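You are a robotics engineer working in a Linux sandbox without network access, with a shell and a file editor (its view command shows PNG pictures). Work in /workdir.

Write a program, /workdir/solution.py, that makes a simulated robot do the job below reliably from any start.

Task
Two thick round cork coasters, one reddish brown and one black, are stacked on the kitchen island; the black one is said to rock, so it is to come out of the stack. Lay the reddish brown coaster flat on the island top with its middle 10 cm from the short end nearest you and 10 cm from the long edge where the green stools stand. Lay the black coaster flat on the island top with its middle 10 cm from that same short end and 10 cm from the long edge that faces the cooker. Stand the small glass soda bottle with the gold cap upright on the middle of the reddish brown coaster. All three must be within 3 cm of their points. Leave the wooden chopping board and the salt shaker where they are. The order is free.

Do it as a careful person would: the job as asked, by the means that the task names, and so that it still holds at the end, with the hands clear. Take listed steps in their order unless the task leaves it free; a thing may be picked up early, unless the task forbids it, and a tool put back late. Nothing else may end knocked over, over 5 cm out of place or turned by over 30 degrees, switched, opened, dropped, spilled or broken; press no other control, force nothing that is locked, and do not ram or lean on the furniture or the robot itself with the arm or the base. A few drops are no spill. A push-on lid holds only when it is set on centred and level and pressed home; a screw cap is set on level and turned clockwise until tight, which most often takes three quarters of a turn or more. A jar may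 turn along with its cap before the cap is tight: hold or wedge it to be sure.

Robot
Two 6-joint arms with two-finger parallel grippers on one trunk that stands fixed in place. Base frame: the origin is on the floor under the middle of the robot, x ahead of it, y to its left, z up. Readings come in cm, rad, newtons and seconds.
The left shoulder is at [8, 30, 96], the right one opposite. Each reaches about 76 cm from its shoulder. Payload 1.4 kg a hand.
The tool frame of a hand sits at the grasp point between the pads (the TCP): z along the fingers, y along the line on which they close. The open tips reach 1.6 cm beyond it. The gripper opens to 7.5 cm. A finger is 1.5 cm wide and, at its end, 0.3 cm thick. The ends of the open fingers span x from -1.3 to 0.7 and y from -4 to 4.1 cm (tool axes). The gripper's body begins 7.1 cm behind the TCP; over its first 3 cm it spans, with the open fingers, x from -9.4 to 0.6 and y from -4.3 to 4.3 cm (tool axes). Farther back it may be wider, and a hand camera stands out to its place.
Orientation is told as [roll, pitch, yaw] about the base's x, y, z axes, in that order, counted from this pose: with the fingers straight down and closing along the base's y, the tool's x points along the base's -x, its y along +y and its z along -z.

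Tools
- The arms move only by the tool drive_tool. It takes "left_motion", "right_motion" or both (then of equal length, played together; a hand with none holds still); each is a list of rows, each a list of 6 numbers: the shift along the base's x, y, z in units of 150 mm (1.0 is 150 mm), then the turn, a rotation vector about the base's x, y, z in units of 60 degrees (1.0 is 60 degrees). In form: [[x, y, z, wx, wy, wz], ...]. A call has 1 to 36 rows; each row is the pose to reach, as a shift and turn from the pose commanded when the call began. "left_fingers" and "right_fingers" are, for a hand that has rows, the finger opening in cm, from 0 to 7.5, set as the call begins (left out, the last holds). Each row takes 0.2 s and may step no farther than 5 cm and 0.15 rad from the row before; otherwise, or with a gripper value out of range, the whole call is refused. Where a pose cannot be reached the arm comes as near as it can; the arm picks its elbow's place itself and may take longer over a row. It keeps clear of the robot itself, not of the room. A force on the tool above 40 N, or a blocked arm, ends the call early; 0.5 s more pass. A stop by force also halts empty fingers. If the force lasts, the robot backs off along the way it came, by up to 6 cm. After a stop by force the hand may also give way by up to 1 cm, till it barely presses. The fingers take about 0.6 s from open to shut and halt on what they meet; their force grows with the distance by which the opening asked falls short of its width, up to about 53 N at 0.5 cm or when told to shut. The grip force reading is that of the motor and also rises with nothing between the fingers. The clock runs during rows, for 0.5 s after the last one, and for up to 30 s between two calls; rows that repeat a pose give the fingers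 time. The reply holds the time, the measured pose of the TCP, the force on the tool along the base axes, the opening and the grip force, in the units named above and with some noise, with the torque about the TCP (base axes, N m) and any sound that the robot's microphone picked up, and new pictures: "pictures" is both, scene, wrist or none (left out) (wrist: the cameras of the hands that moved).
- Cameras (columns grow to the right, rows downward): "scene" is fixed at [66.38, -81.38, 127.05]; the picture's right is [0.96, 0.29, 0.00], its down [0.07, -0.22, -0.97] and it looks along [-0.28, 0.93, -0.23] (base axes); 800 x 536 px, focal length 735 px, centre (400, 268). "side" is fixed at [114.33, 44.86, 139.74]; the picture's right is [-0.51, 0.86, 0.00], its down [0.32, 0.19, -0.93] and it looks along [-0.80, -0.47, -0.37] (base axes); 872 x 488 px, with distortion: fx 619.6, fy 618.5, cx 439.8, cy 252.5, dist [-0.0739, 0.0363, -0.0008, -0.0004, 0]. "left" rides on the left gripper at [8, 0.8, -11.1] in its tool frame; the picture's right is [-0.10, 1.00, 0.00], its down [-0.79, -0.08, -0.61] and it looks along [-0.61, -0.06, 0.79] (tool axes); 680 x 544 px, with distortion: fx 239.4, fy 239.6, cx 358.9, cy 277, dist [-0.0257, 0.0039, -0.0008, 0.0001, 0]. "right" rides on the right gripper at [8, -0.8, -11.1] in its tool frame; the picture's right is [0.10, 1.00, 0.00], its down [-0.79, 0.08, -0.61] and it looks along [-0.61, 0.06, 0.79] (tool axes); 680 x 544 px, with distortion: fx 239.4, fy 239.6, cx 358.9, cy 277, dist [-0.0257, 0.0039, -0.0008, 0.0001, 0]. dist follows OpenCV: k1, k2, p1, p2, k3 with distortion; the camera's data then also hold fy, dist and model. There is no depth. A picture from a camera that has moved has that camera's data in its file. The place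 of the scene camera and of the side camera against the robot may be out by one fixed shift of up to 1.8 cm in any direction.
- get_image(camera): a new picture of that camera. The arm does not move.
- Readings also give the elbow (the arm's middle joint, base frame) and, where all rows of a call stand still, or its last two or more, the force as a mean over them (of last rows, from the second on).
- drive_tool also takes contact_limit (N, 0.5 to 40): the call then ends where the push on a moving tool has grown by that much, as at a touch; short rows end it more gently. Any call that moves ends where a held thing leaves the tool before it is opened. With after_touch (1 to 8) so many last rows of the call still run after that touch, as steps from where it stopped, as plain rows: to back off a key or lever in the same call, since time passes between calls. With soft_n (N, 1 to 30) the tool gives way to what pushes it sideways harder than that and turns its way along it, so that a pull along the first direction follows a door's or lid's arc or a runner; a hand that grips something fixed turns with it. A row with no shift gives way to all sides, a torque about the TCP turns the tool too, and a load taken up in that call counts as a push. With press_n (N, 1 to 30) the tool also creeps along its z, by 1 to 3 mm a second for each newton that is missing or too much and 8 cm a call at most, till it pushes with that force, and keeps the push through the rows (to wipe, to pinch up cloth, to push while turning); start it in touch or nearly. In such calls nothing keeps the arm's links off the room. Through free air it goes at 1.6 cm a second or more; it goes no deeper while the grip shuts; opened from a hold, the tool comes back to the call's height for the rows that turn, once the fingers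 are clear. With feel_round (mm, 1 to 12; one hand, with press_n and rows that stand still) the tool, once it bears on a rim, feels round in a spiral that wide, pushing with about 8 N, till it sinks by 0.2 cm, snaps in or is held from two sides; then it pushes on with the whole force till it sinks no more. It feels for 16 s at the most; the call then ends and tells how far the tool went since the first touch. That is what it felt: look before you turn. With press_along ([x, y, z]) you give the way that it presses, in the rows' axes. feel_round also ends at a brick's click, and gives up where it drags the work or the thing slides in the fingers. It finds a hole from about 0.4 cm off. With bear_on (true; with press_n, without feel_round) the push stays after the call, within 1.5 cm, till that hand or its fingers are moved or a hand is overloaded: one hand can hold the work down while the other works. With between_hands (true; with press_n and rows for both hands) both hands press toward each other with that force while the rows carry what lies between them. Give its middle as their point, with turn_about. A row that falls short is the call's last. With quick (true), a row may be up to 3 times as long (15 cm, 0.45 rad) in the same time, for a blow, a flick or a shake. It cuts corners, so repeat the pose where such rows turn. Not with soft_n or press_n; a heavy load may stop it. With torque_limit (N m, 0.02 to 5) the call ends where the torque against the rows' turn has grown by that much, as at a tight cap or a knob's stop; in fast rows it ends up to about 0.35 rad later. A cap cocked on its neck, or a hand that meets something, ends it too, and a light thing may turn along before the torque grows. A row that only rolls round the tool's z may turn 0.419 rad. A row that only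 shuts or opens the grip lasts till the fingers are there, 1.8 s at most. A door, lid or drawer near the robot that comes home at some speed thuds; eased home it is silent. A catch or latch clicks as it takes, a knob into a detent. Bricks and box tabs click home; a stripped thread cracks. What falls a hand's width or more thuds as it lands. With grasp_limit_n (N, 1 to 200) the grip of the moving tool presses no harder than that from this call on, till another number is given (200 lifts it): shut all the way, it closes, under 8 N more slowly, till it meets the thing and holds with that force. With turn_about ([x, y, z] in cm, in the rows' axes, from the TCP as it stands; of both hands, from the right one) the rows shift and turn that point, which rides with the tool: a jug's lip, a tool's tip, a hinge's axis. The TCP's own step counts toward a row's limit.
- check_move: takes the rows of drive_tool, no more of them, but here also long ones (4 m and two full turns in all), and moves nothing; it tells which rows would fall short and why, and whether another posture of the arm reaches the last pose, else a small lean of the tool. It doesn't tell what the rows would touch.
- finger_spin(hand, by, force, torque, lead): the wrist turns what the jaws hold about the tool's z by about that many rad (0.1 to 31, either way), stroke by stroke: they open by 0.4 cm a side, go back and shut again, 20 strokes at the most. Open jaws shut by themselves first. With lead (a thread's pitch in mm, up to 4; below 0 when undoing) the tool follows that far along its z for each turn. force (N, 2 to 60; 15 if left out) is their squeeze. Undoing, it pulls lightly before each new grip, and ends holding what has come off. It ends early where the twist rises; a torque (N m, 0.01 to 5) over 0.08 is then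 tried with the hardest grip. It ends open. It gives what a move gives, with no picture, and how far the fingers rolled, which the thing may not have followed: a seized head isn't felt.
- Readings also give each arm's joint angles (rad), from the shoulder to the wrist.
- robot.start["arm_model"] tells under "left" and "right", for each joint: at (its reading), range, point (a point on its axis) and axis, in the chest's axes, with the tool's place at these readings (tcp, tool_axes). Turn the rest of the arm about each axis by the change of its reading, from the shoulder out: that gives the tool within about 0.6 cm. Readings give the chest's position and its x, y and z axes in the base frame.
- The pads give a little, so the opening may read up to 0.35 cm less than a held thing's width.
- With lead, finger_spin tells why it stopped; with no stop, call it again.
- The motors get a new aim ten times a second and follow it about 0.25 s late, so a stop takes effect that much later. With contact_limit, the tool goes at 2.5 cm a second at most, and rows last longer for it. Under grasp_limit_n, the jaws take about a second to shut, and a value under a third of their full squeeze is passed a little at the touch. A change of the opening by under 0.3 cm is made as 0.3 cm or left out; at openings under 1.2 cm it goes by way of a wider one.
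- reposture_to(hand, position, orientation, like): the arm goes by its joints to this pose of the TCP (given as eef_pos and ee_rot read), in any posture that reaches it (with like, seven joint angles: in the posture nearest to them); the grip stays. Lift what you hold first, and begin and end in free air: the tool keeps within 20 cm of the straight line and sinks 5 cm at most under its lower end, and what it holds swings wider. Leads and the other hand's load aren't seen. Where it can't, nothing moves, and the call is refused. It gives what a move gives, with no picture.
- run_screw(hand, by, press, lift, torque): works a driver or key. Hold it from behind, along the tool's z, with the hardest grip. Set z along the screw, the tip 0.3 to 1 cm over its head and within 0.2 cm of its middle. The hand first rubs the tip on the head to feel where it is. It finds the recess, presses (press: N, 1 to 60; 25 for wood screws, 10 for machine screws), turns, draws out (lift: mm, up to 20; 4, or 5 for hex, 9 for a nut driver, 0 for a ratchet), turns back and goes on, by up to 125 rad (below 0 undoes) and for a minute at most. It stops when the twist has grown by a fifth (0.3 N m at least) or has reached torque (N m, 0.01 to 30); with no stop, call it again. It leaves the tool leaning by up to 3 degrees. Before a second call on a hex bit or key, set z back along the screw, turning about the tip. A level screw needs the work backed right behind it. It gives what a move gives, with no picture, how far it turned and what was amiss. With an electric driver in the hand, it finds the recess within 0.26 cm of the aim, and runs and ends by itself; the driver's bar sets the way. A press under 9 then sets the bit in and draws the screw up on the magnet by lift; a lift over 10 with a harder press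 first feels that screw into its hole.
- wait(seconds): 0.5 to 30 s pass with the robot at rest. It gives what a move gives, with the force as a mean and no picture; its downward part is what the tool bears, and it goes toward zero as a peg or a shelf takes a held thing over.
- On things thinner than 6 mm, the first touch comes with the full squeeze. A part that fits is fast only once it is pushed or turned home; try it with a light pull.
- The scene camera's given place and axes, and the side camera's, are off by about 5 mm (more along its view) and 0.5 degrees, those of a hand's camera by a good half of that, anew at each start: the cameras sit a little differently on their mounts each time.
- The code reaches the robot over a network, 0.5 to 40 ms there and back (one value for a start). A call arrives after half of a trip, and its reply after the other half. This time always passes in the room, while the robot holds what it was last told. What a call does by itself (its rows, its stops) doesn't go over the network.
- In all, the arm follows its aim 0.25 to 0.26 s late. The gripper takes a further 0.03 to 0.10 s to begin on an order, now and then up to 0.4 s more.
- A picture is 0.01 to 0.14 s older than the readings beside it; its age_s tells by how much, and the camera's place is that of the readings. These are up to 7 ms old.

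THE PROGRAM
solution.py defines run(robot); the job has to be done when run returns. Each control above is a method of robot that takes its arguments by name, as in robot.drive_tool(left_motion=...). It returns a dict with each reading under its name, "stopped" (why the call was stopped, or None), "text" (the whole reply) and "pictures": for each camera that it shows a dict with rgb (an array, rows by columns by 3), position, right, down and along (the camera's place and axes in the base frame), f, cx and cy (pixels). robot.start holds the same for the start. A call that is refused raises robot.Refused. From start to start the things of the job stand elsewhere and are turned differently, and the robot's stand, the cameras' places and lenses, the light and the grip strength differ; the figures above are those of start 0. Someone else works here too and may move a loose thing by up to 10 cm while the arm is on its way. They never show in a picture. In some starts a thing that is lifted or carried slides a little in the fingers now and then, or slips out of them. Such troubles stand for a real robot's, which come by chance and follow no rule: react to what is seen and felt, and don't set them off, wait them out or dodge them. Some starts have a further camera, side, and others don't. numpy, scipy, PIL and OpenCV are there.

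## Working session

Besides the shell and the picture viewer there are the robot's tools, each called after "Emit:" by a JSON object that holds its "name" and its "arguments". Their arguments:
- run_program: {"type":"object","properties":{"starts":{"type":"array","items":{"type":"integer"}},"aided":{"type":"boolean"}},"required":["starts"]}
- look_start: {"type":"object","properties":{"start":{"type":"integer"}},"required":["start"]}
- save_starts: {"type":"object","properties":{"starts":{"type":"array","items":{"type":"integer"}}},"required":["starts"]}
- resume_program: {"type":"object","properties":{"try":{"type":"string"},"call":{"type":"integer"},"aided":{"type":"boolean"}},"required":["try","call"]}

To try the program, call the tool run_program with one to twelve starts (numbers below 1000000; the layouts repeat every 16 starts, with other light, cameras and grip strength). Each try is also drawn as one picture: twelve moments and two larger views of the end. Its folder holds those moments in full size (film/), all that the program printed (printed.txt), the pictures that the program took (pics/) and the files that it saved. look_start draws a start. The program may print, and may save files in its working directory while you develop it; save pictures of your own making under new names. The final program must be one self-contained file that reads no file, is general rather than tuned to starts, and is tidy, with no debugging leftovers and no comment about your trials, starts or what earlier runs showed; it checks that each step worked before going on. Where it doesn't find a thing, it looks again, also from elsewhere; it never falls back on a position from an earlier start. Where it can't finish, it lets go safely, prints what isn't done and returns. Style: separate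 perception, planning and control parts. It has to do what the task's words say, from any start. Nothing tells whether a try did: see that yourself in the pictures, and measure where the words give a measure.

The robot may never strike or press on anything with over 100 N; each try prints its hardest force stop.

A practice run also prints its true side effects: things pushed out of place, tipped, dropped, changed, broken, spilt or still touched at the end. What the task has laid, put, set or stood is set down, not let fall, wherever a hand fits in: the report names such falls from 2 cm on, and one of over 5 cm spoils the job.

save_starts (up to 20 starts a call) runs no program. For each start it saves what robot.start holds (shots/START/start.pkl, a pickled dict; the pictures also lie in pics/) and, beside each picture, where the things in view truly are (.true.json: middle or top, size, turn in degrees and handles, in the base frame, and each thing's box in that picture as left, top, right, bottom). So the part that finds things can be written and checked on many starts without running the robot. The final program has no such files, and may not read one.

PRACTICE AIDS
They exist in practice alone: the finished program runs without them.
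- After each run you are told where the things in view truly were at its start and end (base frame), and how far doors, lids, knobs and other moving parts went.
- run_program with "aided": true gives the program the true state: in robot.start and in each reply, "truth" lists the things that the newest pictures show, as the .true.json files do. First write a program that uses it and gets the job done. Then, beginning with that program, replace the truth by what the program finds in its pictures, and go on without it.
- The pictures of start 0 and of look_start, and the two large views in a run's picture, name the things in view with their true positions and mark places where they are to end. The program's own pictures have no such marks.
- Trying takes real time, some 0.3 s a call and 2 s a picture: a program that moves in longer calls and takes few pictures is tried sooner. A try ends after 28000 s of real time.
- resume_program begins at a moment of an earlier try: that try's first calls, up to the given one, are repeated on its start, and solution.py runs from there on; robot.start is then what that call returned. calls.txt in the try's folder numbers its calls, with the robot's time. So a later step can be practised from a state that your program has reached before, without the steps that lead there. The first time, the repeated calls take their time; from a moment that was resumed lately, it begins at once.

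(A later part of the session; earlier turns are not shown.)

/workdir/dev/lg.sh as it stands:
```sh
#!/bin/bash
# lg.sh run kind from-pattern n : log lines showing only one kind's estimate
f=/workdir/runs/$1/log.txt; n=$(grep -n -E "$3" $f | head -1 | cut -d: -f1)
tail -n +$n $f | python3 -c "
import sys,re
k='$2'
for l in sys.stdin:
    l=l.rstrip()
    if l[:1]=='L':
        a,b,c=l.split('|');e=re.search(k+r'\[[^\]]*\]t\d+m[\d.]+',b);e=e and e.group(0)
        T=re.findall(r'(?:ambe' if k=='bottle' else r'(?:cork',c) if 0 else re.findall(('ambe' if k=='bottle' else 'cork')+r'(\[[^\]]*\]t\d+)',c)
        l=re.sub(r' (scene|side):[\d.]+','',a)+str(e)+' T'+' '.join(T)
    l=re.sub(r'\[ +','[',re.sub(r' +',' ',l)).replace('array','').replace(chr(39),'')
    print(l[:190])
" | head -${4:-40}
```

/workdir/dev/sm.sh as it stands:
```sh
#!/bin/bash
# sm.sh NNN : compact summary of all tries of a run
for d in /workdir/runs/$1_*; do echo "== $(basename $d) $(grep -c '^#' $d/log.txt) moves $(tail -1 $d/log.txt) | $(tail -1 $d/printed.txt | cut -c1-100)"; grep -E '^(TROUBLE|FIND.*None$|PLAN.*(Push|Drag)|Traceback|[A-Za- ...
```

```bash
cd /workdir && cat src/f_plan.py
```

```text
# ----------------------------------------------------------------------------------------------
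# Planning: room to move
# ----------------------------------------------------------------------------------------------
CABINET = Prism(ISLAND_LENGTH, ISLAND_WIDTH, 0.3, -TABLE_Z, 0, 10.0)
STOOLS = Prism(ISLAND_LENGTH - 16, 24, 8.0, -TABLE_Z, 0.5, 10.0)
ROBOT_BEAM = Prism(20, 80, 1.0, 80, 89.5, 10.0)
ROBOT_POLE = (np.array([0.0, 0.0, 90.0]), np.array([0.0, 0.0, 170.0]), 4.0)
EXTRA_ROOM = {"bottle": 1.5, "shaker": 1.5}
LOAD_POINTS = {"bottle": np.r_[ring(BOTTLE_RADIUS, 0, 10), ring(BOTTLE_RADIUS, 7, 8), ring(CAP_RADIUS, 16, 3)]}
LOAD_POINTS["red"] = LOAD_POINTS["black"] = np.r_[ring(COASTER_RADIUS, 0, 24), ring(5, 0, 8), ring(0, 0, 1),
                                                  ring(COASTER_RADIUS, COASTER_HEIGHT, 24)]
MIN_JOINT_ROOM = 0.05
HIGHEST_CARRY = 10.0


def rod_gap(points, start, end, radius):
    share = np.clip((points - start) @ (end - start) / ((end - start) @ (end - start)), 0, 1)
    return np.linalg.norm(points - start - share[:, None] * (end - start), axis=1) - radius


class Room:
    """The space as one arm has it: what it can reach, and how near it comes to anything."""

    def __init__(self, eyes, hand):
        self.hand, self.error, self.supports = hand, eyes.errors[hand], eyes.supports
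        self.solids = {"beam": (ROBOT_BEAM, Pose())}
        for kind, body in eyes.things.items():
            self.solids[kind] = (CABINET if kind == "island" else body.shape, body.pose)
        if "island" in eyes.things:
            stool_edge = Pose([0, eyes.stool_side * ISLAND_WIDTH / 2, 0])
            self.solids["stools"] = (STOOLS, eyes.things["island"].pose @ stool_edge)
        other = HANDS[1 - HANDS.index(hand)]
        tool, chain = eyes.errors[other].locate(read_joints(eyes.reading, other))
        self.rods = arm_rods(tool, chain) + [(tool.at([-4.4, 0, -8]), tool.at([-1, 0, -3]), 8.0), ROBOT_POLE]
        self.rods = [(start, end, radius + 2.0) for start, end, radius in self.rods]

    def gap(self, points, ignore=(), wary=True):
        """The distance of each point from the nearest obstacle; if wary, things that tip easily count as wider."""
        gaps = [shape.gap(pose.local(points)) - wary * EXTRA_ROOM.get(kind, 0)
                for kind, (shape, pose) in self.solids.items() if kind not in ignore]
        return np.min(gaps + [rod_gap(points, *rod) for rod in self.rods], axis=0)

    def clearance(self, joints, opening, ignore=()):
        """How near gripper and arm come to an obstacle; the fingers may come near the things to ignore."""
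        tool, chain = self.error.locate(joints)
        fingers = tool.at(gripper_points(round(opening, 1)))
        rods = arm_rods(tool, chain)[1:]
        points = np.concatenate([np.linspace(start, end, 6) for start, end, _ in rods])
        radii = np.repeat([radius for _, _, radius in rods], 6)
        own_base = rod_gap(points[12:], ARM_BASE[self.hand] - 8 * UP, chain[0], 4.5) - radii[12:]
        return min(self.gap(fingers, ignore).min(), (self.gap(points, ignore) - radii).min(), own_base.min())

    def ease(self, poses):
        """The least joint room over these tool poses."""
        return min(joint_room(self.error.joints_for(pose)) for pose in poses)

    def least_clearance(self, poses, opening, ignore=()):
        return min(self.clearance(self.error.joints_for(pose), opening, ignore) for pose in poses)

    def route(self, start, goal, opening):
        """Joint waypoints from start to goal that keep clear: direct, or over one or two waypoints."""
        start_room, goal_room = (min(3.0, self.clearance(end, opening)) - 0.3 for end in (start, goal))

        def clear(points):
            legs = [np.linspace(a, b, int(np.abs(a - b).max() / 0.05) + 2) for a, b in zip(points, points[1:])]
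            path = np.concatenate(legs)
            for joints in path[np.argsort(np.arange(len(path)) % 6, kind="stable")]:
                from_start, from_goal = np.abs(joints - start).max(), np.abs(joints - goal).max()
                if self.clearance(joints, opening) < min(2.7, start_room + 4 * from_start, goal_room + 4 * from_goal):
                    return False
            return True

        def raised(joints, height):
            lifted = self.error.joints_for(self.error.locate(joints)[0].shifted(height * UP))
            return joints if lifted is None else np.clip(lifted, JOINT_LOW, JOINT_HIGH)

        random = np.random.default_rng(0)
        detours = [[]] + [[raised(start, a), raised(goal, b)] for a, b in itertools.product((0, 6, 12, 20), repeat=2)]
        for size in np.linspace(0.2, 0.8, 150):
            middle = (start + goal) / 2 + random.normal(0, size, 6) * [0.7, 0.7, 0.7, 1, 0.6, 0.6]
            middle = np.clip(middle, JOINT_LOW + 0.1, JOINT_HIGH - 0.1)
            detours.append([raised(start, random.choice([0, 8])), middle, raised(goal, random.choice([0, 8]))])
        for detour in detours:
            if clear([start, *detour, goal]):
                return [*detour, goal]
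        raise Trouble(f"the {self.hand} arm has no free way")

    def way_out(self, tool, opening):
        """Two poses that take the hand back and then up, as clear of everything as can be."""
        back, options = -heading(bearing(tool.rot[:, 2])), []
        for retreat, rise in itertools.product((0, 3, 6), (0, 3, 7)):
            corner = tool.shifted(retreat * back + 0.3 * UP)
            end = corner.shifted(rise * UP)
            way = [a.toward(b, share) for a, b in ((tool, corner), (corner, end)) for share in (0.2, 0.4, 0.7, 1.0)]
            if self.ease(way) > -0.1:
                gaps = [self.clearance(self.error.joints_for(pose), opening) for pose in way]
                options.append((3 * min(*gaps, 1.5) + min(gaps[-1], 5) - 0.05 * retreat, corner, end))
        return max(options, key=lambda option: option[0], default=(0, tool, tool))[1:]

    def carry_path(self, kind, grip, start, end, opening):
        """Tool poses that take a held thing from above start to above end, no higher than it has to be."""
        first, last = start @ grip, end @ grip
        count = int(max(np.linalg.norm(last.pos - first.pos) / 2, np.linalg.norm(first.step_to(last)[3:]) / 0.08)) + 2
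        path, heights = [], []
        for share in np.linspace(0, 1, count):
            rot = start.toward(end, share).rot
            tool = Pose(first.toward(last, share).pos - rot @ grip.pos, rot)
            low = (tool @ grip).at(LOAD_POINTS[kind])[:, 2].min()
            for rise in np.arange(1.5, HIGHEST_CARRY, 0.5) + TABLE_Z - low:
                lifted = tool.shifted(rise * UP)
                joints = self.error.joints_for(lifted)
                load = (lifted @ grip).at(LOAD_POINTS[kind])
                if (joint_room(joints) > 0.02 and self.gap(load, [kind], wary=False).min() > 1.45
                        and self.clearance(joints, opening, [kind]) > 1.5):
                    path.append(tool)
                    heights.append(lifted.pos[2])
                    break
            else:
                if share > 0:
                    return None
        heights = [max(height - 0.8 * max(0, abs(index - other) - 1) for other, height in enumerate(heights))
                   for index in range(len(path))]
        path = [Pose([*tool.pos[:2], height], tool.rot) for tool, height in zip(path, heights)]
        return path if self.ease(path) > 0 else None


# ----------------------------------------------------------------------------------------------
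# Planning: ways to take and set down the things
# ----------------------------------------------------------------------------------------------
PINCH_OPENING, RELEASE_OPENING = 5.2, 4.6
LEAST_PINCH = 1.3  # how deep a finger has to get under a rim
NECK_HEIGHT = 13.8
PUSH_HEIGHT = 1.0
SHUT_BLADES = np.concatenate([np.linspace(FINGER_BLADE[tip], FINGER_BLADE[root], 25) * [1, side, 1]
                              for tip, root in ((2, 5), (3, 7)) for side in (1, -1)])
AZIMUTHS = np.radians(np.arange(-90, 91, 5))


def lower_tip_at(tip, azimuth, dip, roll, opening):
    """The tool pose with fingers closing vertically that has the lower finger's pad end at this point."""
    rot = pointing(azimuth, dip, roll)
    return Pose(tip - rot @ [0, -np.sign(roll) * opening / 2, TIP_REACH], rot)


class RimPinch:
    """Taking a coaster by a part of its rim that overhangs, one finger under it and one over it."""
    opening = PINCH_OPENING

    def __init__(self, kind, hand, azimuth, roll, dip=0):
        self.kind, self.hand, self.azimuth, self.roll, self.dip = kind, hand, azimuth, roll, dip
        self.depth = 0.0

    def overhang(self, room):
        """How deep a fingertip can go under the rim."""
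        way = heading(self.azimuth)
        depths = np.arange(0, 3.05, 0.1)
        tips = room.solids[self.kind][1].pos - 0.9 * UP + np.outer(depths - COASTER_RADIUS, way)
        free = np.min([room.gap(tips + side * np.cross(UP, way), [self.kind]) for side in (-0.6, 0.6)], axis=0) > 0.05
        return depths[-1] if free.all() else depths[np.argmin(free)] - 0.1

    def aim(self, room):
        """Work out the tool's poses for the coaster as it lies now."""
        self.depth = min(self.overhang(room), 2.4)
        way = heading(self.azimuth)
        rim = room.solids[self.kind][1].pos - COASTER_RADIUS * way

        def pose(depth, height, dip=self.dip):
            return lower_tip_at(rim + depth * way + height * UP, self.azimuth, dip, self.roll, self.opening)

        self.hover, self.ready, self.close = pose(-5, 6), pose(-3.5, -0.9), pose(-0.8, -0.9)
        self.inside, self.hold = pose(self.depth, -0.9), pose(self.depth + 0.1, -0.1, max(self.dip - 7, 5))
        self.lifted = pose(self.depth, 1.5, 2)
        self.poses = [self.hover, self.ready, self.inside, self.hold, self.lifted]
        return self

    def grip(self):
        """The pose that the coaster will have in the tool."""
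        level = Pose(rot=pointing(0, 0, self.roll)).inverse()
        return level @ Pose([COASTER_RADIUS + TIP_REACH - self.depth, 0, -COASTER_HEIGHT / 2])

    def set_down(self, goal, azimuth, grip):
        return RimRelease(goal, azimuth, self.roll, grip)


class RimRelease:
    """Laying a pinched coaster down: far edge first, then the near edge rides down on the lower finger."""
    opening = RELEASE_OPENING

    def __init__(self, goal, azimuth, roll, grip):
        self.goal, way = goal, heading(azimuth)
        turned = Pose(rot=pointing(azimuth, 12, roll))
        coaster = turned @ grip
        shift = goal - coaster.pos
        shift[2] = goal[2] - coaster.at(LOAD_POINTS["red"])[:, 2].min()
        self.down = turned.shifted(shift)
        tip = self.down.at([0, -np.sign(roll) * COASTER_HEIGHT / 2, TIP_REACH])
        tip[2] = goal[2] + 0.65
        self.tipped = lower_tip_at(tip - 0.4 * way, azimuth, 32, roll, self.opening)
        self.out = self.tipped.shifted(-(COASTER_RADIUS - (goal - tip) @ way + 2.0) * way)
        self.away = self.out.shifted(6 * UP)
        self.poses = [self.down, self.tipped, self.out, self.away]


class NeckGrasp:
    """Taking the standing bottle by its neck, under the cap."""
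    kind, opening = "bottle", FULL_OPEN

    def __init__(self, hand, azimuth, dip):
        self.hand, self.azimuth, self.dip = hand, azimuth, dip

    def aim(self, room):
        self.bottle = Pose(room.solids["bottle"][1].pos)
        self.hold = Pose(self.bottle.pos + NECK_HEIGHT * UP, pointing(self.azimuth, self.dip))
        way = heading(self.azimuth)
        self.ready = self.hold.shifted(-6 * way)
        self.hover = self.hold.shifted(-11 * way + 3 * UP)
        self.lifted = self.hold.shifted(1.8 * UP - 0.8 * way)
        self.poses = [self.hover, self.ready, self.hold, self.lifted]
        return self

    def grip(self):
        return self.hold.inverse() @ self.bottle

    @staticmethod
    def set_down(goal, azimuth, grip):
        return NeckRelease(goal, azimuth, grip)


class NeckRelease:
    """Standing the held bottle upright on a point."""
    opening = FULL_OPEN

    def __init__(self, goal, azimuth, grip):
        self.goal = goal
        upright = Pose(goal) @ grip.inverse()
        self.down = Pose(goal, turn_z(azimuth - bearing(upright.rot[:, 2]))) @ grip.inverse()
        self.out = self.down.shifted(-5 * heading(azimuth))
        self.away = self.out.shifted(-2 * heading(azimuth) + 6 * UP)
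        self.poses = [self.down, self.out, self.away]


class Slide:
    """Sliding a lying coaster to a place with the fingers shut: down to ready, along the stroke, out and away."""
    opening = 0.0

    def __init__(self, kind, hand, place, swing, dip, roll):
        self.kind, self.hand, self.place = kind, hand, place
        self.swing, self.dip, self.roll = swing, dip, roll

    def rot_at(self, point):
        return pointing(bearing(point - ARM_BASE[self.hand]) + self.swing, self.dip, self.roll)

    def rests(self, room):
        """The coaster's poses on its way."""
        start = room.solids[self.kind][1].pos
        return [resting_pose(place, room.supports(self.kind)) for place in np.linspace(start, self.place, 4)]


class Drag(Slide):
    """The pads' ends press on the coaster's middle. They grip it better than the island's top does."""
    STYLES, LONGEST = list(itertools.product((55, 65, 45), [0])), 25.0

    def aim(self, room):
        tips = [rest.at(COASTER_HEIGHT * UP) for rest in self.rests(room)]
        touching = [Pose(tip, self.rot_at(tip)) @ Pose([0, 0, -TIP_REACH]) for tip in tips]
        # The soft arm gives way the more, the farther it reaches.
        depths = [np.clip(gap_xy(tip, ARM_BASE[self.hand]) / 43, 1.0, 1.3) ** 2 * 2.2 for tip in tips]
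        self.stroke = [pose.shifted(-depth * UP) for pose, depth in zip(touching, depths)]
        self.ready, self.out = touching[0].shifted(UP), touching[-1].shifted(UP)
        self.hover, self.away = self.ready.shifted(5 * UP), self.out.shifted(5 * UP)
        self.poses, self.merit = [self.hover, self.ready, *touching, self.away], -0.01 * abs(self.dip - 55)
        return self


class Push(Slide):
    """The fingers push at the coaster's rim from behind."""
    STYLES, LONGEST = list(itertools.product((26, 30, 36, 45, 60, 75), (90, -90, 0))), 10.0

    def aim(self, room):
        rests = self.rests(room)
        way = heading(bearing(self.place - rests[0].pos))
        rims = [rest.at(-COASTER_RADIUS * way) for rest in rests]
        rot = self.rot_at(rims[0])
        blades = SHUT_BLADES @ rot.T
        tip = blades[np.argmin(blades[:, 2])]
        beside_rim = blades[blades[:, 2] < tip[2] + COASTER_HEIGHT - PUSH_HEIGHT]
        touch = np.average(beside_rim, axis=0, weights=np.exp(5 * beside_rim @ way))
        floors = [max(rim[2], support_height(rim - touch + tip + ring(1.5, 0, 6), room.supports(self.kind)).max())
                  for rim in rims]
        self.stroke = [Pose([*(rim - touch)[:2], floor + PUSH_HEIGHT - tip[2]], rot)
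                       for rim, floor in zip(rims, floors)]
        self.stroke[0] = self.stroke[0].shifted(-0.6 * way)
        self.ready, self.out = self.stroke[0].shifted(-1.4 * way), self.stroke[-1].shifted(-1.8 * way)
        self.hover, self.away = self.ready.shifted(6 * UP), self.out.shifted(6 * UP)
        self.poses = [self.hover, self.ready, *self.stroke, self.out, self.away]
        overlap = (touch - tip) @ way  # fingers that lean far over the coaster ride up on it
        meets_rim = overlap < 1.5 and floors[0] < rims[0][2] + 0.5
        self.merit = 0.005 * self.dip - 0.5 * overlap if meets_rim else None
        return self


def rank_set_downs(room, grasp, goal, grip):
    """The workable ways to set down what this grasp holds, best first, each with its merit."""
    ranked = []
    for azimuth in AZIMUTHS:
        release = grasp.set_down(goal, azimuth, grip)
        ease = room.ease(release.poses)
        if ease > MIN_JOINT_ROOM:
            ranked.append((4 * min(ease, 0.3) - 0.3 * abs(azimuth - grasp.azimuth), release))
    for merit, release in sorted(ranked, key=lambda option: -option[0]):
        if (room.least_clearance(release.poses[:-1], release.opening, [grasp.kind]) > -0.1
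                and room.least_clearance([release.away], release.opening, [grasp.kind]) > 2.5):
            yield merit, release


def rank_pinches(rooms, kind):
    ranked = []
    for hand, azimuth, roll in itertools.product(HANDS, AZIMUTHS, (90, -90)):
        room = rooms[hand]
        overhang = RimPinch(kind, hand, azimuth, roll).overhang(room)
        if overhang < LEAST_PINCH:
            continue
        for dip in (5, 9, 13, 17, 21):
            pinch = RimPinch(kind, hand, azimuth, roll, dip).aim(room)
            ease, at_rim = room.ease(pinch.poses), [pinch.inside.shifted(-0.8 * heading(azimuth)), pinch.lifted]
            if (ease > MIN_JOINT_ROOM and room.least_clearance([pinch.hover, pinch.ready], pinch.opening) > 1.0
                    and room.least_clearance(at_rim, pinch.opening, [kind]) > 0.7):
                ranked.append((4 * min(ease, 0.3) + 2.0 * min(overhang, 2.0) + 0.5 * overhang - 0.03 * dip, pinch))
                break
    return sorted(ranked, key=lambda option: -option[0])


def rank_slides(rooms, method, kind, place):
    """The workable drags or pushes of a coaster to a place, best first."""
    ranked = []
    for hand, swing, style in itertools.product(HANDS, (0.0, 0.5, -0.5), method.STYLES):
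        slide = method(kind, hand, place, swing, *style).aim(rooms[hand])
        ease = rooms[hand].ease(slide.poses + slide.stroke)
        if ease > MIN_JOINT_ROOM and slide.merit is not None:
            ranked.append((4 * min(ease, 0.3) + slide.merit - 0.005 * gap_xy(place, ARM_BASE[hand]), slide))
    for _, slide in sorted(ranked, key=lambda option: -option[0]):
        room = rooms[slide.hand]
        if (room.least_clearance(slide.poses, slide.opening, [kind]) > 0.7
                and room.least_clearance([slide.hover, slide.ready], slide.opening) > 0.5):
            yield slide


def rank_neck_grasps(rooms):
    ranked = []
    for hand, azimuth, dip in itertools.product(HANDS, AZIMUTHS, (-5, 3, 10, 18, 28, 40)):
        room = rooms[hand]
        grasp = NeckGrasp(hand, azimuth, dip).aim(room)
        ease = room.ease(grasp.poses)
        if ease > MIN_JOINT_ROOM and room.least_clearance(grasp.poses, grasp.opening, ["bottle"]) > 1.5:
            ranked.append((4 * min(ease, 0.5) - 0.02 * abs(dip - 12), grasp))
    return sorted(ranked, key=lambda option: -option[0])


# ----------------------------------------------------------------------------------------------
# Planning: what to do next
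# ----------------------------------------------------------------------------------------------
AIM_TOLERANCE, KEEP_TOLERANCE = 1.5, 2.4


class Planner:
    """Chooses the next step from how the things lie now."""

    def __init__(self, eyes):
        self.eyes, self.things = eyes, eyes.things
        self.placed = set()
        self.failed_slides = []

    def goal(self, kind):
        if kind == "bottle":
            return self.things["red"].pos + COASTER_HEIGHT * UP
        across = self.eyes.stool_side * (1 if kind == "red" else -1) * (ISLAND_WIDTH / 2 - GOAL_INSET)
        return self.things["island"].pose.at([GOAL_INSET - ISLAND_LENGTH / 2, across, 0])

    def in_place(self, kind):
        """Whether a thing is at its goal. Once it has been, a little more is allowed for the scatter of looks."""
        if kind not in self.things or kind == "bottle" and not self.in_place("red"):
            return False
        body, goal = self.things[kind], self.goal(kind)
        tolerance = KEEP_TOLERANCE if kind in self.placed else AIM_TOLERANCE
        there = gap_xy(body.pos, goal) < tolerance and abs(body.pos[2] - goal[2]) < 0.8 and body.tilt < 5
        (self.placed.add if there else self.placed.discard)(kind)
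        return there

    def undone(self):
        return [kind for kind in JOB_THINGS if not self.in_place(kind)]

    def covered(self, kind):
        body = self.things[kind]
        return any(self.things[other].pos[2] > body.pos[2] + 0.5
                   and gap_xy(self.things[other].pos, body.pos) < RADIUS[kind] + RADIUS[other] - 0.5
                   for other in JOB_THINGS)

    def spacing(self, kind, places, level):
        """How far a thing standing at each place keeps from all that rises above a level."""
        gaps = [np.full(np.shape(places)[:-1], 50.0)]
        for other, body in self.things.items():
            if other == "bottle" != kind:
                gaps.append(gap_xy(places, body.pos) - BOTTLE_RADIUS - 1.5)
            elif other not in (kind, "island") and body.pos[2] + body.shape.high > level + 1.0:
                gaps.append(body.shape.footprint_gap(body.pose.local(places)))
        return np.min(gaps, axis=0) - RADIUS[kind]

    def goal_is_open(self, kind):
        if kind == "bottle":
            return self.in_place("red")
        return self.spacing(kind, self.goal(kind), TABLE_Z) > 0

    def off_the_lanes(self, places):
        """Which places are well away from the ways that the coasters still have to go."""
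        lanes = [rod_gap(places, self.goal(kind), [*self.things[kind].pos[:2], TABLE_Z], 19.0)
                 for kind in COASTERS if kind in self.things and not self.in_place(kind)]
        return np.min(lanes + [np.ones(len(places))], axis=0) > 0

    def spare_places(self, kind):
        """Free places on the top where a thing may wait, the nearest first."""
        places = np.r_[[[*self.things[kind].pos[:2], TABLE_Z]], island_places(self.things["island"], 3.0, inset=7.0)]
        free = self.spacing(kind, places, TABLE_Z) > (4.0 if kind == "bottle" else 1.5)
        free &= CABINET.footprint_gap(self.things["island"].pose.local(places)) < -1.0 - RADIUS[kind] * 0.7
        free &= np.min([np.linalg.norm(places - ARM_BASE[hand], axis=1) for hand in HANDS], axis=0) < 75
        places = places[free & self.off_the_lanes(places) if kind == "bottle" else free]
        return list(places[np.argsort(gap_xy(places, self.things[kind].pos))[:30]])

    def destinations(self, kind):
        return [self.goal(kind)] if self.goal_is_open(kind) else self.spare_places(kind)

    def plan_release(self, grasp, grip, tool, places):
        """A way to set a load down as it sits in the fingers, at the first place that has one, and the path there."""
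        room = Room(self.eyes, grasp.hand)
        for place in places:
            for _, release in itertools.islice(rank_set_downs(room, grasp, place, grip), 8):
                path = room.carry_path(grasp.kind, grip, tool, release.down, COASTER_HEIGHT)
                if path:
                    return release, path
        raise Trouble(f"there is no way to set {NAMES[grasp.kind]} down")

    def plan_transfer(self, kind):
        """The best grasp from which the thing can also be carried to its destination and set down, or None."""
        rooms = {hand: Room(self.eyes, hand) for hand in HANDS}
        grasps = rank_neck_grasps(rooms) if kind == "bottle" else rank_pinches(rooms, kind)
        for place in self.destinations(kind)[:4]:
            options = []
            for merit, grasp in grasps[:70]:
                across = abs(place[1] - ARM_BASE[grasp.hand][1])
                for ease, release in itertools.islice(rank_set_downs(rooms[grasp.hand], grasp, place, grasp.grip()), 1):
                    options.append((merit + ease - 0.02 * across, grasp, release))
            for _, grasp, release in sorted(options, key=lambda option: -option[0]):
                if rooms[grasp.hand].carry_path(kind, grasp.grip(), grasp.lifted, release.down, COASTER_HEIGHT):
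                    return grasp
        return None

    def slides_freely(self, kind, starts, ends):
        """Which straight ways keep clear of other things, or at least come no nearer to them."""
        level = self.things[kind].pose.at(LOAD_POINTS[kind])[:, 2].min()
        gaps = self.spacing(kind, np.linspace(*np.broadcast_arrays(starts, ends), 25), level)
        return ((gaps[1:] > 0.5) | (gaps[1:] >= gaps[:-1] - 0.01)).all(axis=0) & (gaps[-1] > 0)

    def slide_ends(self, kind, places, costs):
        """The cheapest of these places in each direction that the coaster can slide to, cheapest first."""
        start = self.things[kind].pos
        ways = (places - start) * [1, 1, 0]
        usable = self.slides_freely(kind, start, places) & (np.linalg.norm(ways, axis=1) > 1.0)
        return places[usable][best_apart(unit(ways[usable]), -costs[usable], 10, 0.25)]

    def plan_slide(self, method, kind, place):
        """The best drag or push that takes a coaster to a place or some of the way there, or None."""
        start = self.things[kind].pos
        place = start + (place - start) * min(1.0, method.LONGEST / gap_xy(place, start))
        return next(rank_slides({hand: Room(self.eyes, hand) for hand in HANDS}, method, kind, place), None)

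    def plan_overhang(self, kind):
        """A push that takes a raised coaster out over the edge of its support, to where it can be pinched."""
        body = self.things[kind]
        support = min(self.eyes.supports(kind), key=lambda other: other.gap(body.pos))
        places = island_places(self.things["island"], 0.7, inset=5.0)
        places = places[np.abs(support.shape.footprint_gap(support.pose.local(places)) + 5.0) < 0.4]
        costs = gap_xy(places, body.pos) + 0.3 * gap_xy(places, self.goal(kind))
        for place in self.slide_ends(kind, places, costs):
            push, former = self.plan_slide(Push, kind, place), body.pose
            body.pose = Pose([*place[:2], former.pos[2]])
            workable = push and self.plan_transfer(kind)
            body.pose = former
            if workable:
                return push
        return None

    def plan_approach(self, kind):
        """A slide that takes a coaster nearer to its goal, round what is in the way."""
        start, goal = self.things[kind].pos, self.goal(kind)
        places = np.r_[[goal], island_places(self.things["island"], 1.5, inset=5.0)]
        left = gap_xy(places, goal) + 30 * ~self.slides_freely(kind, places, goal)
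        better = left < gap_xy(start, goal) + 30 * ~self.slides_freely(kind, start, goal) - 1.0
        costs = left + 0.8 * gap_xy(places, start)
        ends = self.slide_ends(kind, places[better], costs[better])
        methods = sorted((Drag, Push) if start[2] < TABLE_Z + 0.5 else (Push, Drag), key=self.failed_slides.count)
        slides = (self.plan_slide(method, kind, place) for method in methods for place in ends)
        return next(filter(None, slides), None)

    def possible_steps(self):
        """Grasps and slides, most wanted first; None for each that can't be done."""
        waiting = [kind for kind in COASTERS if not self.in_place(kind)]
        free = [kind for kind in waiting if not self.covered(kind) and self.goal_is_open(kind)]
        raised = [kind for kind in free if self.things[kind].pos[2] > TABLE_Z + 2.0 and self.things[kind].tilt < 5]
        for kind in free:
            yield self.plan_transfer(kind) or self.plan_overhang(kind) if kind in raised else self.plan_approach(kind)
        in_the_way = not self.off_the_lanes(self.things["bottle"].pos[None])[0]
        if not self.in_place("bottle") and (in_the_way or "red" not in waiting):
            yield self.plan_transfer("bottle")
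        for kind in raised:
            yield self.plan_approach(kind)

    def next_step(self):
        for step in filter(None, self.possible_steps()):
            return step
        raise Trouble("there is no way to go on")
```

```bash
cd /workdir && cat src/g_ctrl.py
```

```text
# ----------------------------------------------------------------------------------------------
# Control: one arm
# ----------------------------------------------------------------------------------------------
ROWS_PER_CALL = 36
ROW_UNITS = np.repeat([15.0, np.pi / 3], 3)
BRISK, CALM, SLOW = 3.5, 1.5, 0.6  # cm a row
TURN_PER_CM = 0.04
SAG_PER_CM = {"red": 0.03, "black": 0.03, "bottle": 0.08}
HELD_WIDTH = {"red": (1.9, 3.1), "black": (1.9, 3.1), "bottle": (1.6, 3.6)}


class Arm:
    """Moves one arm to true poses. Each call is reckoned from the readings, so it also makes up for sag."""

    def __init__(self, robot, eyes, hand):
        self.robot, self.eyes, self.hand = robot, eyes, hand
        self.error = eyes.errors[hand]
        self.command = read_pose(eyes.reading, hand)
        self.load, self.grip = None, None

    @property
    def joints(self):
        return read_joints(self.eyes.reading, self.hand)

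    @property
    def tool(self):
        return self.error.locate(self.joints)[0]

    @property
    def opening(self):
        return self.eyes.reading[self.hand + "_width"]

    @property
    def read_tool(self):
        return forward(self.hand, self.joints)[0]

    def holds_load(self):
        low, high = HELD_WIDTH[self.load]
        return low < self.opening < high

    def play(self, origin, poses, opening=None):
        """Send poses, given as the motors read them, as rows counted from an origin."""
        arguments = {} if opening is None else {self.hand + "_fingers": opening}
        for first in range(0, len(poses), ROWS_PER_CALL):
            batch = poses[first:first + ROWS_PER_CALL]
            arguments[self.hand + "_motion"] = [(origin.step_to(pose) / ROW_UNITS).tolist() for pose in batch]
            try:
                self.eyes.reading = self.robot.drive_tool(**arguments)
            except self.robot.Refused as refusal:
                raise Trouble(f"the {self.hand} arm refused a move: {refusal}") from refusal
            if self.eyes.reading["stopped"]:
                self.command = self.read_tool
                raise Trouble(f"the {self.hand} arm stopped: {self.eyes.reading['stopped']}")
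            self.command = self.command.stepped(origin.step_to(batch[-1]))
            origin = batch[-1]

    def follow(self, waypoints, pace, opening=None):
        """Go through joint waypoints in rows no longer than the pace."""
        here = self.joints
        poses, length = [self.read_tool], 0.0
        previous = poses[0]
        for target in waypoints:
            for joints in np.linspace(here, target, int(np.abs(target - here).max() / 0.002) + 2)[1:]:
                pose = forward(self.hand, joints)[0]
                turn = np.linalg.norm(pose.rot - previous.rot) / np.sqrt(2)
                length += max(np.linalg.norm(pose.pos - previous.pos), turn / TURN_PER_CM)
                previous = pose
                if length > pace - 0.15:
                    poses.append(pose)
                    length = 0.0
            here = target
        self.play(poses[0], poses[1:] + [previous] * 2, opening)

    def move(self, *targets, pace=SLOW, opening=None):
        """Go along straight lines through true tool poses."""
        waypoints = []
        for start, end in zip((self.tool, *targets), targets):
            step = start.step_to(end)
            count = int(max(np.linalg.norm(step[:3]), np.linalg.norm(step[3:]) / 0.05)) + 1
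            waypoints += [self.error.joints_for(start.toward(end, (k + 1) / count)) for k in range(count)]
        if any(joint_room(joints) < -0.15 for joints in waypoints):
            raise Trouble(f"the {self.hand} arm can't reach a pose")
        self.follow([np.clip(joints, JOINT_LOW - 0.02, JOINT_HIGH + 0.02) for joints in waypoints], pace, opening)

    def reach(self, target, tolerance=0.25):
        """Go to a pose, and make up for what friction and weight leave of the way."""
        for attempt in range(4):
            self.move(target)
            shift, turn = np.linalg.norm(self.tool.step_to(target).reshape(2, 3), axis=1)
            if shift < tolerance and turn < 0.1 * tolerance or attempt >= 2 and shift < 3 * tolerance:
                return
        raise Trouble(f"the {self.hand} arm is held up")

    def rise(self, target):
        """Go up to a pose. The soft arm may take several tries, above all with a load."""
        for _ in range(8):
            if self.tool.pos[2] > target.pos[2] - 0.5:
                return
            self.move(target)
        raise Trouble(f"the {self.hand} arm doesn't get up")

    def carry(self, poses):
        """Take the load through poses, allowing for the arm's sagging more the farther it reaches."""
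        reaches = np.array([gap_xy(pose.pos, ARM_BASE[self.hand]) for pose in (self.tool, *poses)])
        sags = SAG_PER_CM[self.load] * (reaches[1:] - reaches[0])
        self.move(*(pose.shifted(sag * UP) for pose, sag in zip(poses, sags)), pace=CALM)

    def travel(self, joints, opening):
        """Go to a posture through free air, the hand empty."""
        self.follow(Room(self.eyes, self.hand).route(self.joints, joints, FULL_OPEN), BRISK, opening)
        self.command = self.read_tool

    def set_fingers(self, opening):
        self.play(self.command, [self.command] * 4, opening)

    def relax(self):
        """Take back what the command leads the tool by, so that the hand doesn't spring when it lets go."""
        self.play(self.command, [self.command.toward(self.read_tool, share) for share in np.linspace(0, 1, 9)[1:]])

    def withdraw(self):
        """Get the empty hand out from among the things, back and up."""
        self.relax()
        corner, end = Room(self.eyes, self.hand).way_out(self.tool, self.opening)
        self.move(corner, end, pace=CALM)
        self.rise(end)

    def look(self, *more):
        """Look with this hand's camera, the scene camera and any more; with a load, see how it sits."""
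        if self.load:
            self.eyes.things[self.load].pose = self.tool @ self.grip
            self.eyes.held[self.load] = self.tool.pos
        self.eyes.look(self.hand, "scene", *more)
        self.eyes.held = {}
        if self.load:
            self.grip = self.tool.inverse() @ self.eyes.things[self.load].pose


# ----------------------------------------------------------------------------------------------
# Control: the job
# ----------------------------------------------------------------------------------------------
# Joint angles of either arm in which its camera overlooks the island. In the first the arms are parked.
LOOKOUTS = np.array([[-0.17, -0.22, 1.15, 1.40, 1.20, -0.33], [-0.06, -0.42, 1.64, 1.33, 1.44, -0.20],
                     [0.19, 0.04, 1.09, 1.11, 1.51, -0.05], [-0.13, 0.13, 1.03, 1.05, 1.33, -0.18],
                     [0.45, -0.25, 1.20, 1.35, 1.95, 0.50], [0.13, -0.17, 1.26, 1.40, 1.44, -0.17]])
STAGE = 6  # poses of a carrying path between two looks
START_HEIGHT = TABLE_Z + 12.0
MOST_STEPS, MOST_SETBACKS = 16, 3


class Job:
    """Looks, takes the planner's next step, checks it, and so on until all is in place."""

    def __init__(self, robot):
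        self.eyes = Eyes(robot)
        self.things = self.eyes.things
        self.planner = Planner(self.eyes)
        self.arms = {hand: Arm(robot, self.eyes, hand) for hand in HANDS}
        self.regrips = 0

    def look_from(self, lookout):
        """Look with all cameras; tells whether everything is found."""
        for arm in self.arms.values():
            if np.abs(arm.joints - lookout).max() > 0.1 or arm.opening < FULL_OPEN - 0.5:
                arm.travel(lookout, FULL_OPEN)
        self.eyes.survey()
        return {"board", *JOB_THINGS} <= set(self.things)

    def look_around(self):
        """Park the hands and look; look from elsewhere as long as something is missing."""
        if not any(self.look_from(lookout) for lookout in LOOKOUTS):
            missing = [NAMES.get(kind, "the board") for kind in ("board", *JOB_THINGS) if kind not in self.things]
            raise Trouble(f"{' and '.join(missing)} can't be found")

    def reaim(self, arm, step):
        """Look, and aim the step at its thing as it is now."""
        before = {kind: self.things[kind].pos for kind in JOB_THINGS}
        arm.look()
        for kind in JOB_THINGS:
            if kind not in self.things or np.linalg.norm(self.things[kind].pos - before[kind]) > 2.0:
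                raise Trouble(f"{NAMES[kind]} is no longer where it was")
        step.aim(Room(self.eyes, arm.hand))

    @staticmethod
    def check_hold(arm):
        if not arm.holds_load():
            raise Trouble(f"{NAMES[arm.load]} is not in the fingers")

    def pick_up(self, arm, grasp):
        arm.travel(arm.error.joints_for(grasp.hover), grasp.opening)
        self.reaim(arm, grasp)
        arm.move(grasp.hover, grasp.ready, pace=CALM)
        self.reaim(arm, grasp)
        if grasp.kind == "bottle":
            arm.reach(grasp.hold.toward(grasp.ready, 0.3))
            arm.reach(grasp.hold)
        elif grasp.depth < LEAST_PINCH - 0.3:
            raise Trouble(f"too little of {NAMES[grasp.kind]} overhangs")
        else:
            arm.reach(grasp.close)
            arm.reach(grasp.inside)
            arm.move(grasp.hold)
        arm.set_fingers(0.0)
        arm.load, arm.grip = grasp.kind, grasp.grip()
        self.check_hold(arm)
        arm.move(grasp.lifted)
        arm.rise(grasp.lifted)
        self.check_hold(arm)
        arm.look()

    def deliver(self, arm, grasp, destinations, may_regrip=False):
        """Carry the load in stages, looking and planning anew between them, and set it down."""
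        arrived = False
        for _ in range(12):
            release, path = self.planner.plan_release(grasp, arm.grip, arm.tool, destinations(grasp.kind))
            if arrived and gap_xy(arm.tool.pos, release.down.pos) < 3.5:
                return self.set_down(arm, release)
            arrived = len(path) < STAGE + 3
            if may_regrip and not arrived and arm.grip.inverse().pos[2] > NECK_HEIGHT + 1.3:
                self.regrips += 1
                raise Trouble("the bottle has slid in the fingers")
            arm.rise(path[0])
            arm.carry(path if arrived else path[:STAGE])
            self.check_hold(arm)
            arm.look()
        raise Trouble(f"{NAMES[grasp.kind]} doesn't get to its place")

    def set_down(self, arm, release):
        arm.reach(release.down.shifted(1.0 * UP), tolerance=0.5)
        arm.move(release.down.shifted(-0.3 * UP))
        if arm.load == "bottle":
            arm.relax()
        else:
            arm.move(release.down)
        self.things[arm.load].pose = Pose(release.goal)
        arm.set_fingers(release.opening)
        kind, arm.load = arm.load, None
        if kind != "bottle":
            arm.reach(release.tipped, tolerance=0.45)
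        arm.move(release.out)
        arm.move(release.away, pace=CALM)

    def slide(self, arm, slide):
        arm.travel(arm.error.joints_for(slide.hover), slide.opening)
        self.reaim(arm, slide)
        arm.move(slide.hover, slide.ready.shifted(0.5 * UP))
        self.reaim(arm, slide)
        way = gap_xy(self.things[slide.kind].pos, slide.place)
        if isinstance(slide, Push):
            for pose in slide.stroke:
                arm.reach(pose, tolerance=0.35)
        else:
            arm.reach(slide.ready)
            arm.move(*slide.stroke)
        self.things[slide.kind].pose = resting_pose(slide.place, self.eyes.supports(slide.kind))
        arm.move(slide.out, slide.away)
        arm.rise(slide.away)
        arm.look()
        if slide.kind not in self.things or gap_xy(self.things[slide.kind].pos, slide.place) > 0.7 * way:
            self.planner.failed_slides.append(type(slide))
            raise Trouble(f"{NAMES[slide.kind]} didn't slide along")

    def recover(self, arm, step):
        """After a trouble: set down what is still held, see how things lie, and get the hand clear."""
        if arm.load and arm.holds_load():
            try:
                arm.look()
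                return self.deliver(arm, step, self.planner.spare_places)
            except Trouble as trouble:
                print(trouble)
        if arm.load:
            self.let_go(arm)
        self.eyes.look(*self.eyes.cameras)
        arm.withdraw()

    def let_go(self, arm):
        """Lower the load, if it is still there, onto what is under it, and open the fingers."""
        kind, arm.load = arm.load, None
        held = arm.tool @ arm.grip
        points = held.at(LOAD_POINTS[kind])
        drop = (points[:, 2] - support_height(points, self.eyes.supports(kind))).min()
        self.things[kind].pose = held.shifted(-drop * UP)
        if arm.opening > 1.0:
            try:
                arm.move(arm.tool.shifted(-max(drop, 0) * UP))
                arm.relax()
            finally:
                arm.set_fingers(FULL_OPEN if kind == "bottle" else min(arm.opening + 2.5, FULL_OPEN))

    def take_step(self):
        step = self.planner.next_step()
        arm = self.arms[step.hand]
        try:
            if isinstance(step, Slide):
                self.slide(arm, step)
            else:
                self.pick_up(arm, step)
                self.deliver(arm, step, self.planner.destinations, step.kind == "bottle" and self.regrips < 2)
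        except Trouble as trouble:
            print(trouble)
            self.recover(arm, step)

    def begin(self):
        """Raise the hands over the height of the things, and take a first look."""
        for arm in self.arms.values():
            arm.move(arm.tool.shifted(max(0.0, START_HEIGHT - arm.tool.pos[2]) * UP), pace=BRISK, opening=FULL_OPEN)
        self.look_from(LOOKOUTS[-1])

    def run(self):
        setbacks = 0
        for count in itertools.count():
            try:
                if count == 0:
                    self.begin()
                self.look_around()
                if not self.planner.undone() or count >= MOST_STEPS:
                    break
                self.take_step()
            except Trouble as trouble:
                print(trouble)
                setbacks += 1
                if setbacks > MOST_SETBACKS:
                    break
        undone = self.planner.undone()
        print("Not in place: " + ", ".join(NAMES[kind] for kind in undone) if undone else "All three are in place.")


def run(robot):
    Job(robot).run()
```

```bash
cd /workdir && dev/sm.sh 016 | cut -c1-220; dev/lg.sh 016_start93 black 'TROUBLE' 70
```

```text
== 016_start53 73 moves real 773 | All three are in place.
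== 016_start59 68 moves real 683 | All three are in place.
== 016_start82 69 moves real 668 | All three are in place.
== 016_start85 70 moves real 773 | All three are in place.
== 016_start86 73 moves real 762 | All three are in place.
== 016_start87 67 moves real 658 | All three are in place.
== 016_start88 92 moves real 808 | All three are in place.
TROUBLE the bottle has slid in the fingers
== 016_start89 127 moves real 1175 | All three are in place.
TROUBLE the left arm stopped: stopped in row 5 (left hand): the held thing left the tool; the commanded pose is now the measured one
TROUBLE the bottle has slid in the fingers
PLAN red Drag goal [48.  34.5 90. ] {'hand': 'left', 'place': array([48. , 34.5, 90. ]), 'swing': 0.0, 'dip': 55.0, 'roll': 0.0} 0s
== 016_start90 107 moves real 1231 | All three are in place.
FIND black None -> None
FIND black None -> None
FIND black None -> None
FIND black None -> None
FIND black None -> None
FIND black None -> None
FIND black None -> None
FIND black None -> None
TROUBLE the black coaster can't be found
FIND black None -> None
FIND black None -> None
FIND black None -> None
FIND black None -> None
FIND black None -> None
PLAN red Push goal [41.2 24.7 90. ] {'hand': 'right', 'place': array([52.4,  0.5, 90. ]), 'swing': 0.5, 'dip': 30.0, 'roll': 90.0} 6s
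TROUBLE the reddish brown coaster didn't slide along
== 016_start91 69 moves real 701 | All three are in place.
== 016_start92 73 moves real 705 | All three are in place.
== 016_start93 88 moves real 1093 | Not in place: the black coaster
TROUBLE the black coaster is no longer where it was
PLAN black Push goal [ 72.6 -27.   90. ] {'hand': 'left', 'place': array([71.9, -6.8, 91.9]), 'swing': 0.0, 'dip': 30.0, 'roll': -90.0} 12s
PLAN black Push goal [ 72.6 -27.   90. ] {'hand': 'right', 'place': array([ 74.8, -10.7,  90. ]), 'swing': 0.0, 'dip': 36.0, 'roll': -90.0} 12s
PLAN black Push goal [ 72.6 -27.   90. ] {'hand': 'right', 'place': array([ 77.9, -16. ,  90. ]), 'swing': 0.0, 'dip': 30.0, 'roll': -90.0} 4s
TROUBLE there is no way to go on
TROUBLE there is no way to go on
TROUBLE there is no way to go on
TROUBLE there is no way to go on
TROUBLE the black coaster is no longer where it was
L13 left:0.75(0.0,0.1) right:0.74(0.0,0.0) black[71.6 3.2 92.8]t0m0.85 T
#75 106 r relax<withdraw<recover n8 p[54. -11. 94.4] dip17 e[0.1 -0.1 -0.1]0.6 f[-0. -2. 1.] w5.21
#76 108 r move<withdraw<recover n7 p[53.9 -11. 100.3] dip19 e[0. 0. -1.4]1.5 f[0. 0. -4.] w5.21
#77 110 r move<rise<withdraw n5 p[54. -11. 101.8] dip17 e[0. 0.1 0.1]0.2 f[1. -0. -2.] w5.21
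#78 113 r travel<look_from<look_around n13 p[32.1 -29.9 121.9] dip43 e[-0. 0.2 1. ]1.4 f[1. 0. 2.] w7.5
L14 left:0.65(0.2,0.2) right:0.86(0.2,0.2) black[71.6 3.2 92.8]t0m0.91 T
PLAN bottle NeckGrasp goal [37.7 8.5 92.4] {hand: left, azimuth: -25.0, dip: 10.0} 13s
#84 132 l travel<pick_up n8 p[41.5 36.2 106.9] dip10 e[0.1 -0.1 0.1]0.7 f[3. 1. 2.] w7.5
L15 left:0.40(0.4,0.6) black[71.5 3.2 92.8]t0m0.82 T
#88 136 l move<pick_up n6 p[45.7 34.4 104.1] dip10 e[-0.2 0.1 0.3]0.5 f[-2. -0. 1.] w7.5
L16 left:0.38(0.4,0.2) black[71.6 3.1 92.8]t0m0.81 T
#92 141 l move<reach<pick_up n12 p[49.4 32.5 103. ] dip11 e[-0.3 -0. -0.7]0.7 f[-4. -0. -1.] w7.5
#93 142 l move<reach<pick_up n3 p[49.8 32.6 104.1] dip9 e[0.1 0.1 0.3]0.5 f[-3. 0. -1.] w7.5
#94 143 l move<reach<pick_up n2 p[49.8 32.6 104. ] dip10 e[0.1 0.1 0.2]0.3 f[-2. -1. -1.] w7.5
#95 145 l move<reach<pick_up n5 p[51.2 31.7 103.7] dip11 e[-0.2 -0.2 -0.2]0.6 f[-3. -0. -0.] w7.5
#96 146 l move<reach<pick_up n2 p[51.4 31.7 103.8] dip10 e[0. -0. -0.]0.2 f[-3. -0. -1.] w7.5
#97 148 l set_fingers<pick_up n4 p[51.4 31.8 103.7] dip10 e[0. 0.1 -0.1]0.4 f[-2. 0. 0.] w2.59
#98 149 l move<pick_up n6 p[50.7 32.1 103.8] dip12 e[0.2 -0. -1.8]2.2 f[0. -0. -4.] w2.59
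#99 151 l move<rise<pick_up n6 p[50.1 32. 104. ] dip13 e[-0.4 -0.1 -1.6]4.1 f[1. -0. -5.] w2.59
#100 153 l move<rise<pick_up n5 p[50.6 32.3 105.3] dip11 e[0. 0.1 -0.2]0.7 f[1. -1. -5.] w2.59
L17 left:0.38(0.2,0.3) black[71.6 3.1 92.8]t0m0.75 T
GRIP bottle h13.7 r0.2 low 1.5 F 54.0
#104 156 l move<rise<deliver n3 p[50.6 32.4 105.7] dip10 e[0.1 0.1 -0.1]0.5 f[1. -0. -5.] w2.49
#105 159 l move<carry<deliver n9 p[46.1 24. 106.7] dip10 e[0.2 0.1 0.9]2.1 f[3. 1. -3.] w2.48
L18 left:0.41(0.2,0.3) black[71.6 3.1 92.8]t0m0.88 T
GRIP bottle h14.5 r1.3 low 1.6 F 47.7
#109 163 l move<carry<deliver n9 p[41.2 16.6 108.2] dip8 e[-0. 0. -0.3]2.4 f[2. -1. -1.] w2.48
L19 left:0.47(0.1,0.1) black[71.6 3.1 92.8]t0m0.94 T
GRIP bottle h14.5 r1.2 low 3.4 F 47.2
#113 167 l move<rise<deliver n3 p[41.1 16.6 108.2] dip8 e[-0. 0. -0.7]0.3 f[1. 1. -5.] w2.48
#114 168 l move<rise<deliver n3 p[41.2 16.5 108.6] dip9 e[0. 0. -0.2]0.3 f[1. 0. -6.] w2.48
#115 170 l move<carry<deliver n8 p[36.7 9.2 109.6] dip3 e[0.1 0.1 1. ]2.6 f[-1. 2. -3.] w2.48
L20 left:0.56(0.2,0.1) black[71.6 3.2 92.8]t0m0.88 T
GRIP bottle h14.3 r1.4 low 5.1 F 47.8
#119 174 l move<reach<set_down n5 p[36.3 9.1 107.8] dip3 e[-0.1 -0.1 0. ]0.4 f[0. 0. -1.] w2.48
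#120 175 l move<set_down<deliver n4 p[36.4 9.2 106.6] dip3 e[-0. 0. 0.2]0.3 f[-0. -0. -0.] w2.48
#121 177 l relax<set_down<deliver n8 p[36.3 9.1 106.5] dip2 e[0.3 -0.4 2.8]6.8 f[-0. -0. -3.] w2.48
#122 179 l set_fingers<set_down<deliver n4 p[36.3 9.1 106.5] dip3 e[0. 0. -0.1]0.3 f[0. -1. -1.] w7.5
#123 182 l move<set_down<deliver n12 p[31.9 11.3 107.2] dip2 e[0. 0. 0.5]0.5 f[3. -2. 1.] w7.5
#124 184 l move<set_down<deliver n6 p[30.1 12.2 111.9] dip3 e[0. 0.1 -0.9]0.8 f[1. 1. -3.] w7.5
#125 186 l travel<look_from<look_around n8 p[31.8 30. 121.8] dip42 e[0. 0. 0.5]0.3 f[-0. -1. -3.] w7.5
L21 left:0.62(0.4,0.6) right:0.89(0.0,0.1) black[71.6 3.2 92.8]t0m0.91 T
PLAN black Push goal [72.6 -27. 90. ] {hand: left, place: ([71.9, -6.8, 91.9]), swing: 0.0, dip: 30.0, roll: -90.0} 12s
#131 205 l travel<slide n16 p[69.8 14.7 101.4] dip30 e[-0.5 0.3 0.4]0.3 f[-6. 2. -0.] w0.0
L22 left:0.87(0.8,1.3) black[71.5 3.1 92.8]t0m0.96 T
#135 211 l move<slide n15 p[70.5 14.5 95.9] dip29 e[0.3 0. 0.4]0.7 f[1. 0. 2.] w0.0
L23 left:0.83(0.2,0.4) black[71.6 3.1 92.8]t0m0.91 T
#139 214 l move<reach<slide n5 p[70.1 13. 94.6] dip30 e[-0.1 0. -0.3]0.3 f[-6. 2. 0.] w0.0
#140 217 l move<reach<slide n10 p[70.7 9.6 95.1] dip30 e[0.2 0.4 0.1]0.7 f[-6. 2. -1.] w0.0
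#141 218 l move<reach<slide n3 p[70.5 8.8 95.1] dip30 e[0.1 -0.2 0.2]0.5 f[2. 0. 2.] w0.0
#142 220 l move<reach<slide n8 p[70.4 5.8 94.6] dip30 e[-0.1 0. -0.3]0.2 f[-13. 5. 0.] w0.0
#143 221 l move<reach<slide n2 p[70.5 5.7 95. ] dip30 e[0. -0. 0.2]0.2 f[-7. 3. -0.] w0.0
#144 223 l move<reach<slide n8 p[70.8 2.7 95. ] dip30 e[0.1 0.2 0.1]0.1 f[-7. 3. -1.] w0.0
#145 228 l move<slide n18 p[70.4 3.6 99.3] dip31 e[-0.1 -0.7 -1.5]1.1 f[-1. 1. -2.] w0.0
#146 229 l move<rise<slide n5 p[70.6 4.1 100.5] dip31 e[-0. -0.3 -0.5]0.7 f[-1. -0. -2.] w0.0
L24 left:0.91(0.4,0.2) black[71.7 -6.7 92.8]t0m0.92 T
#150 235 l travel<look_from<look_around n17 p[32.4 29.9 122.3] dip42 e[0.3 0.3 1.5]1.0 f[1. -1. -2.] w7.5
L25 left:0.62(0.5,1.0) right:0.91(0.1,0.1) black[71.7 -6.6 92.8]t0m0.90 T
PLAN black Push goal [72.6 -27. 90. ] {hand: right, place: ([74.8, -10.7, 90. ]), swing: 0.0, dip: 36.0, roll: -90.0} 12s
#156 255 r travel<slide n18 p[64.3 1.6 101.5] dip36 e[-0.1 -0.2 0.3]0.4 f[-6. -5. -2.] w0.0
L26 right:0.89(0.6,0.2) black[71.7 -6.7 92.8]t0m0.94 T
#160 261 r move<slide n14 p[64.3 1.9 95.9] dip36 e[0.1 0.2 0.3]0.7 f[3. 1. 2.] w0.0
L27 right:0.89(0.2,0.1) black[71.7 -6.7 92.8]t0m0.94 T
#164 264 r move<reach<slide n5 p[64.9 0.6 95.3] dip36 e[-0.1 0.1 0.2]0.5 f[-0. 0. 2.] w0.0
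#165 266 r move<reach<slide n6 p[66.2 -1. 94.9] dip36 e[-0.2 0.3 -0.2]0.4 f[-8. -3. -0.] w0.0
#166 267 r move<reach<slide n3 p[66.5 -1.5 95.1] dip36 e[0.1 -0.2 -0. ]0.3 f[-2. -1. 2.] w0.0
#167 269 r move<reach<slide n7 p[67.9 -3.1 97. ] dip36 e[0.1 -0.1 0.1]0.4 f[-7. -4. -1.] w0.0
#168 271 r move<reach<slide n5 p[68.7 -4.1 96.5] dip36 e[-0.1 0.1 0.3]0.3 f[-1. 0. 1.] w0.0
#169 275 r move<slide n18 p[67.7 -3. 102. ] dip36 e[0.1 -0.3 -0.3]0.5 f[-8. -5. -2.] w0.0
```

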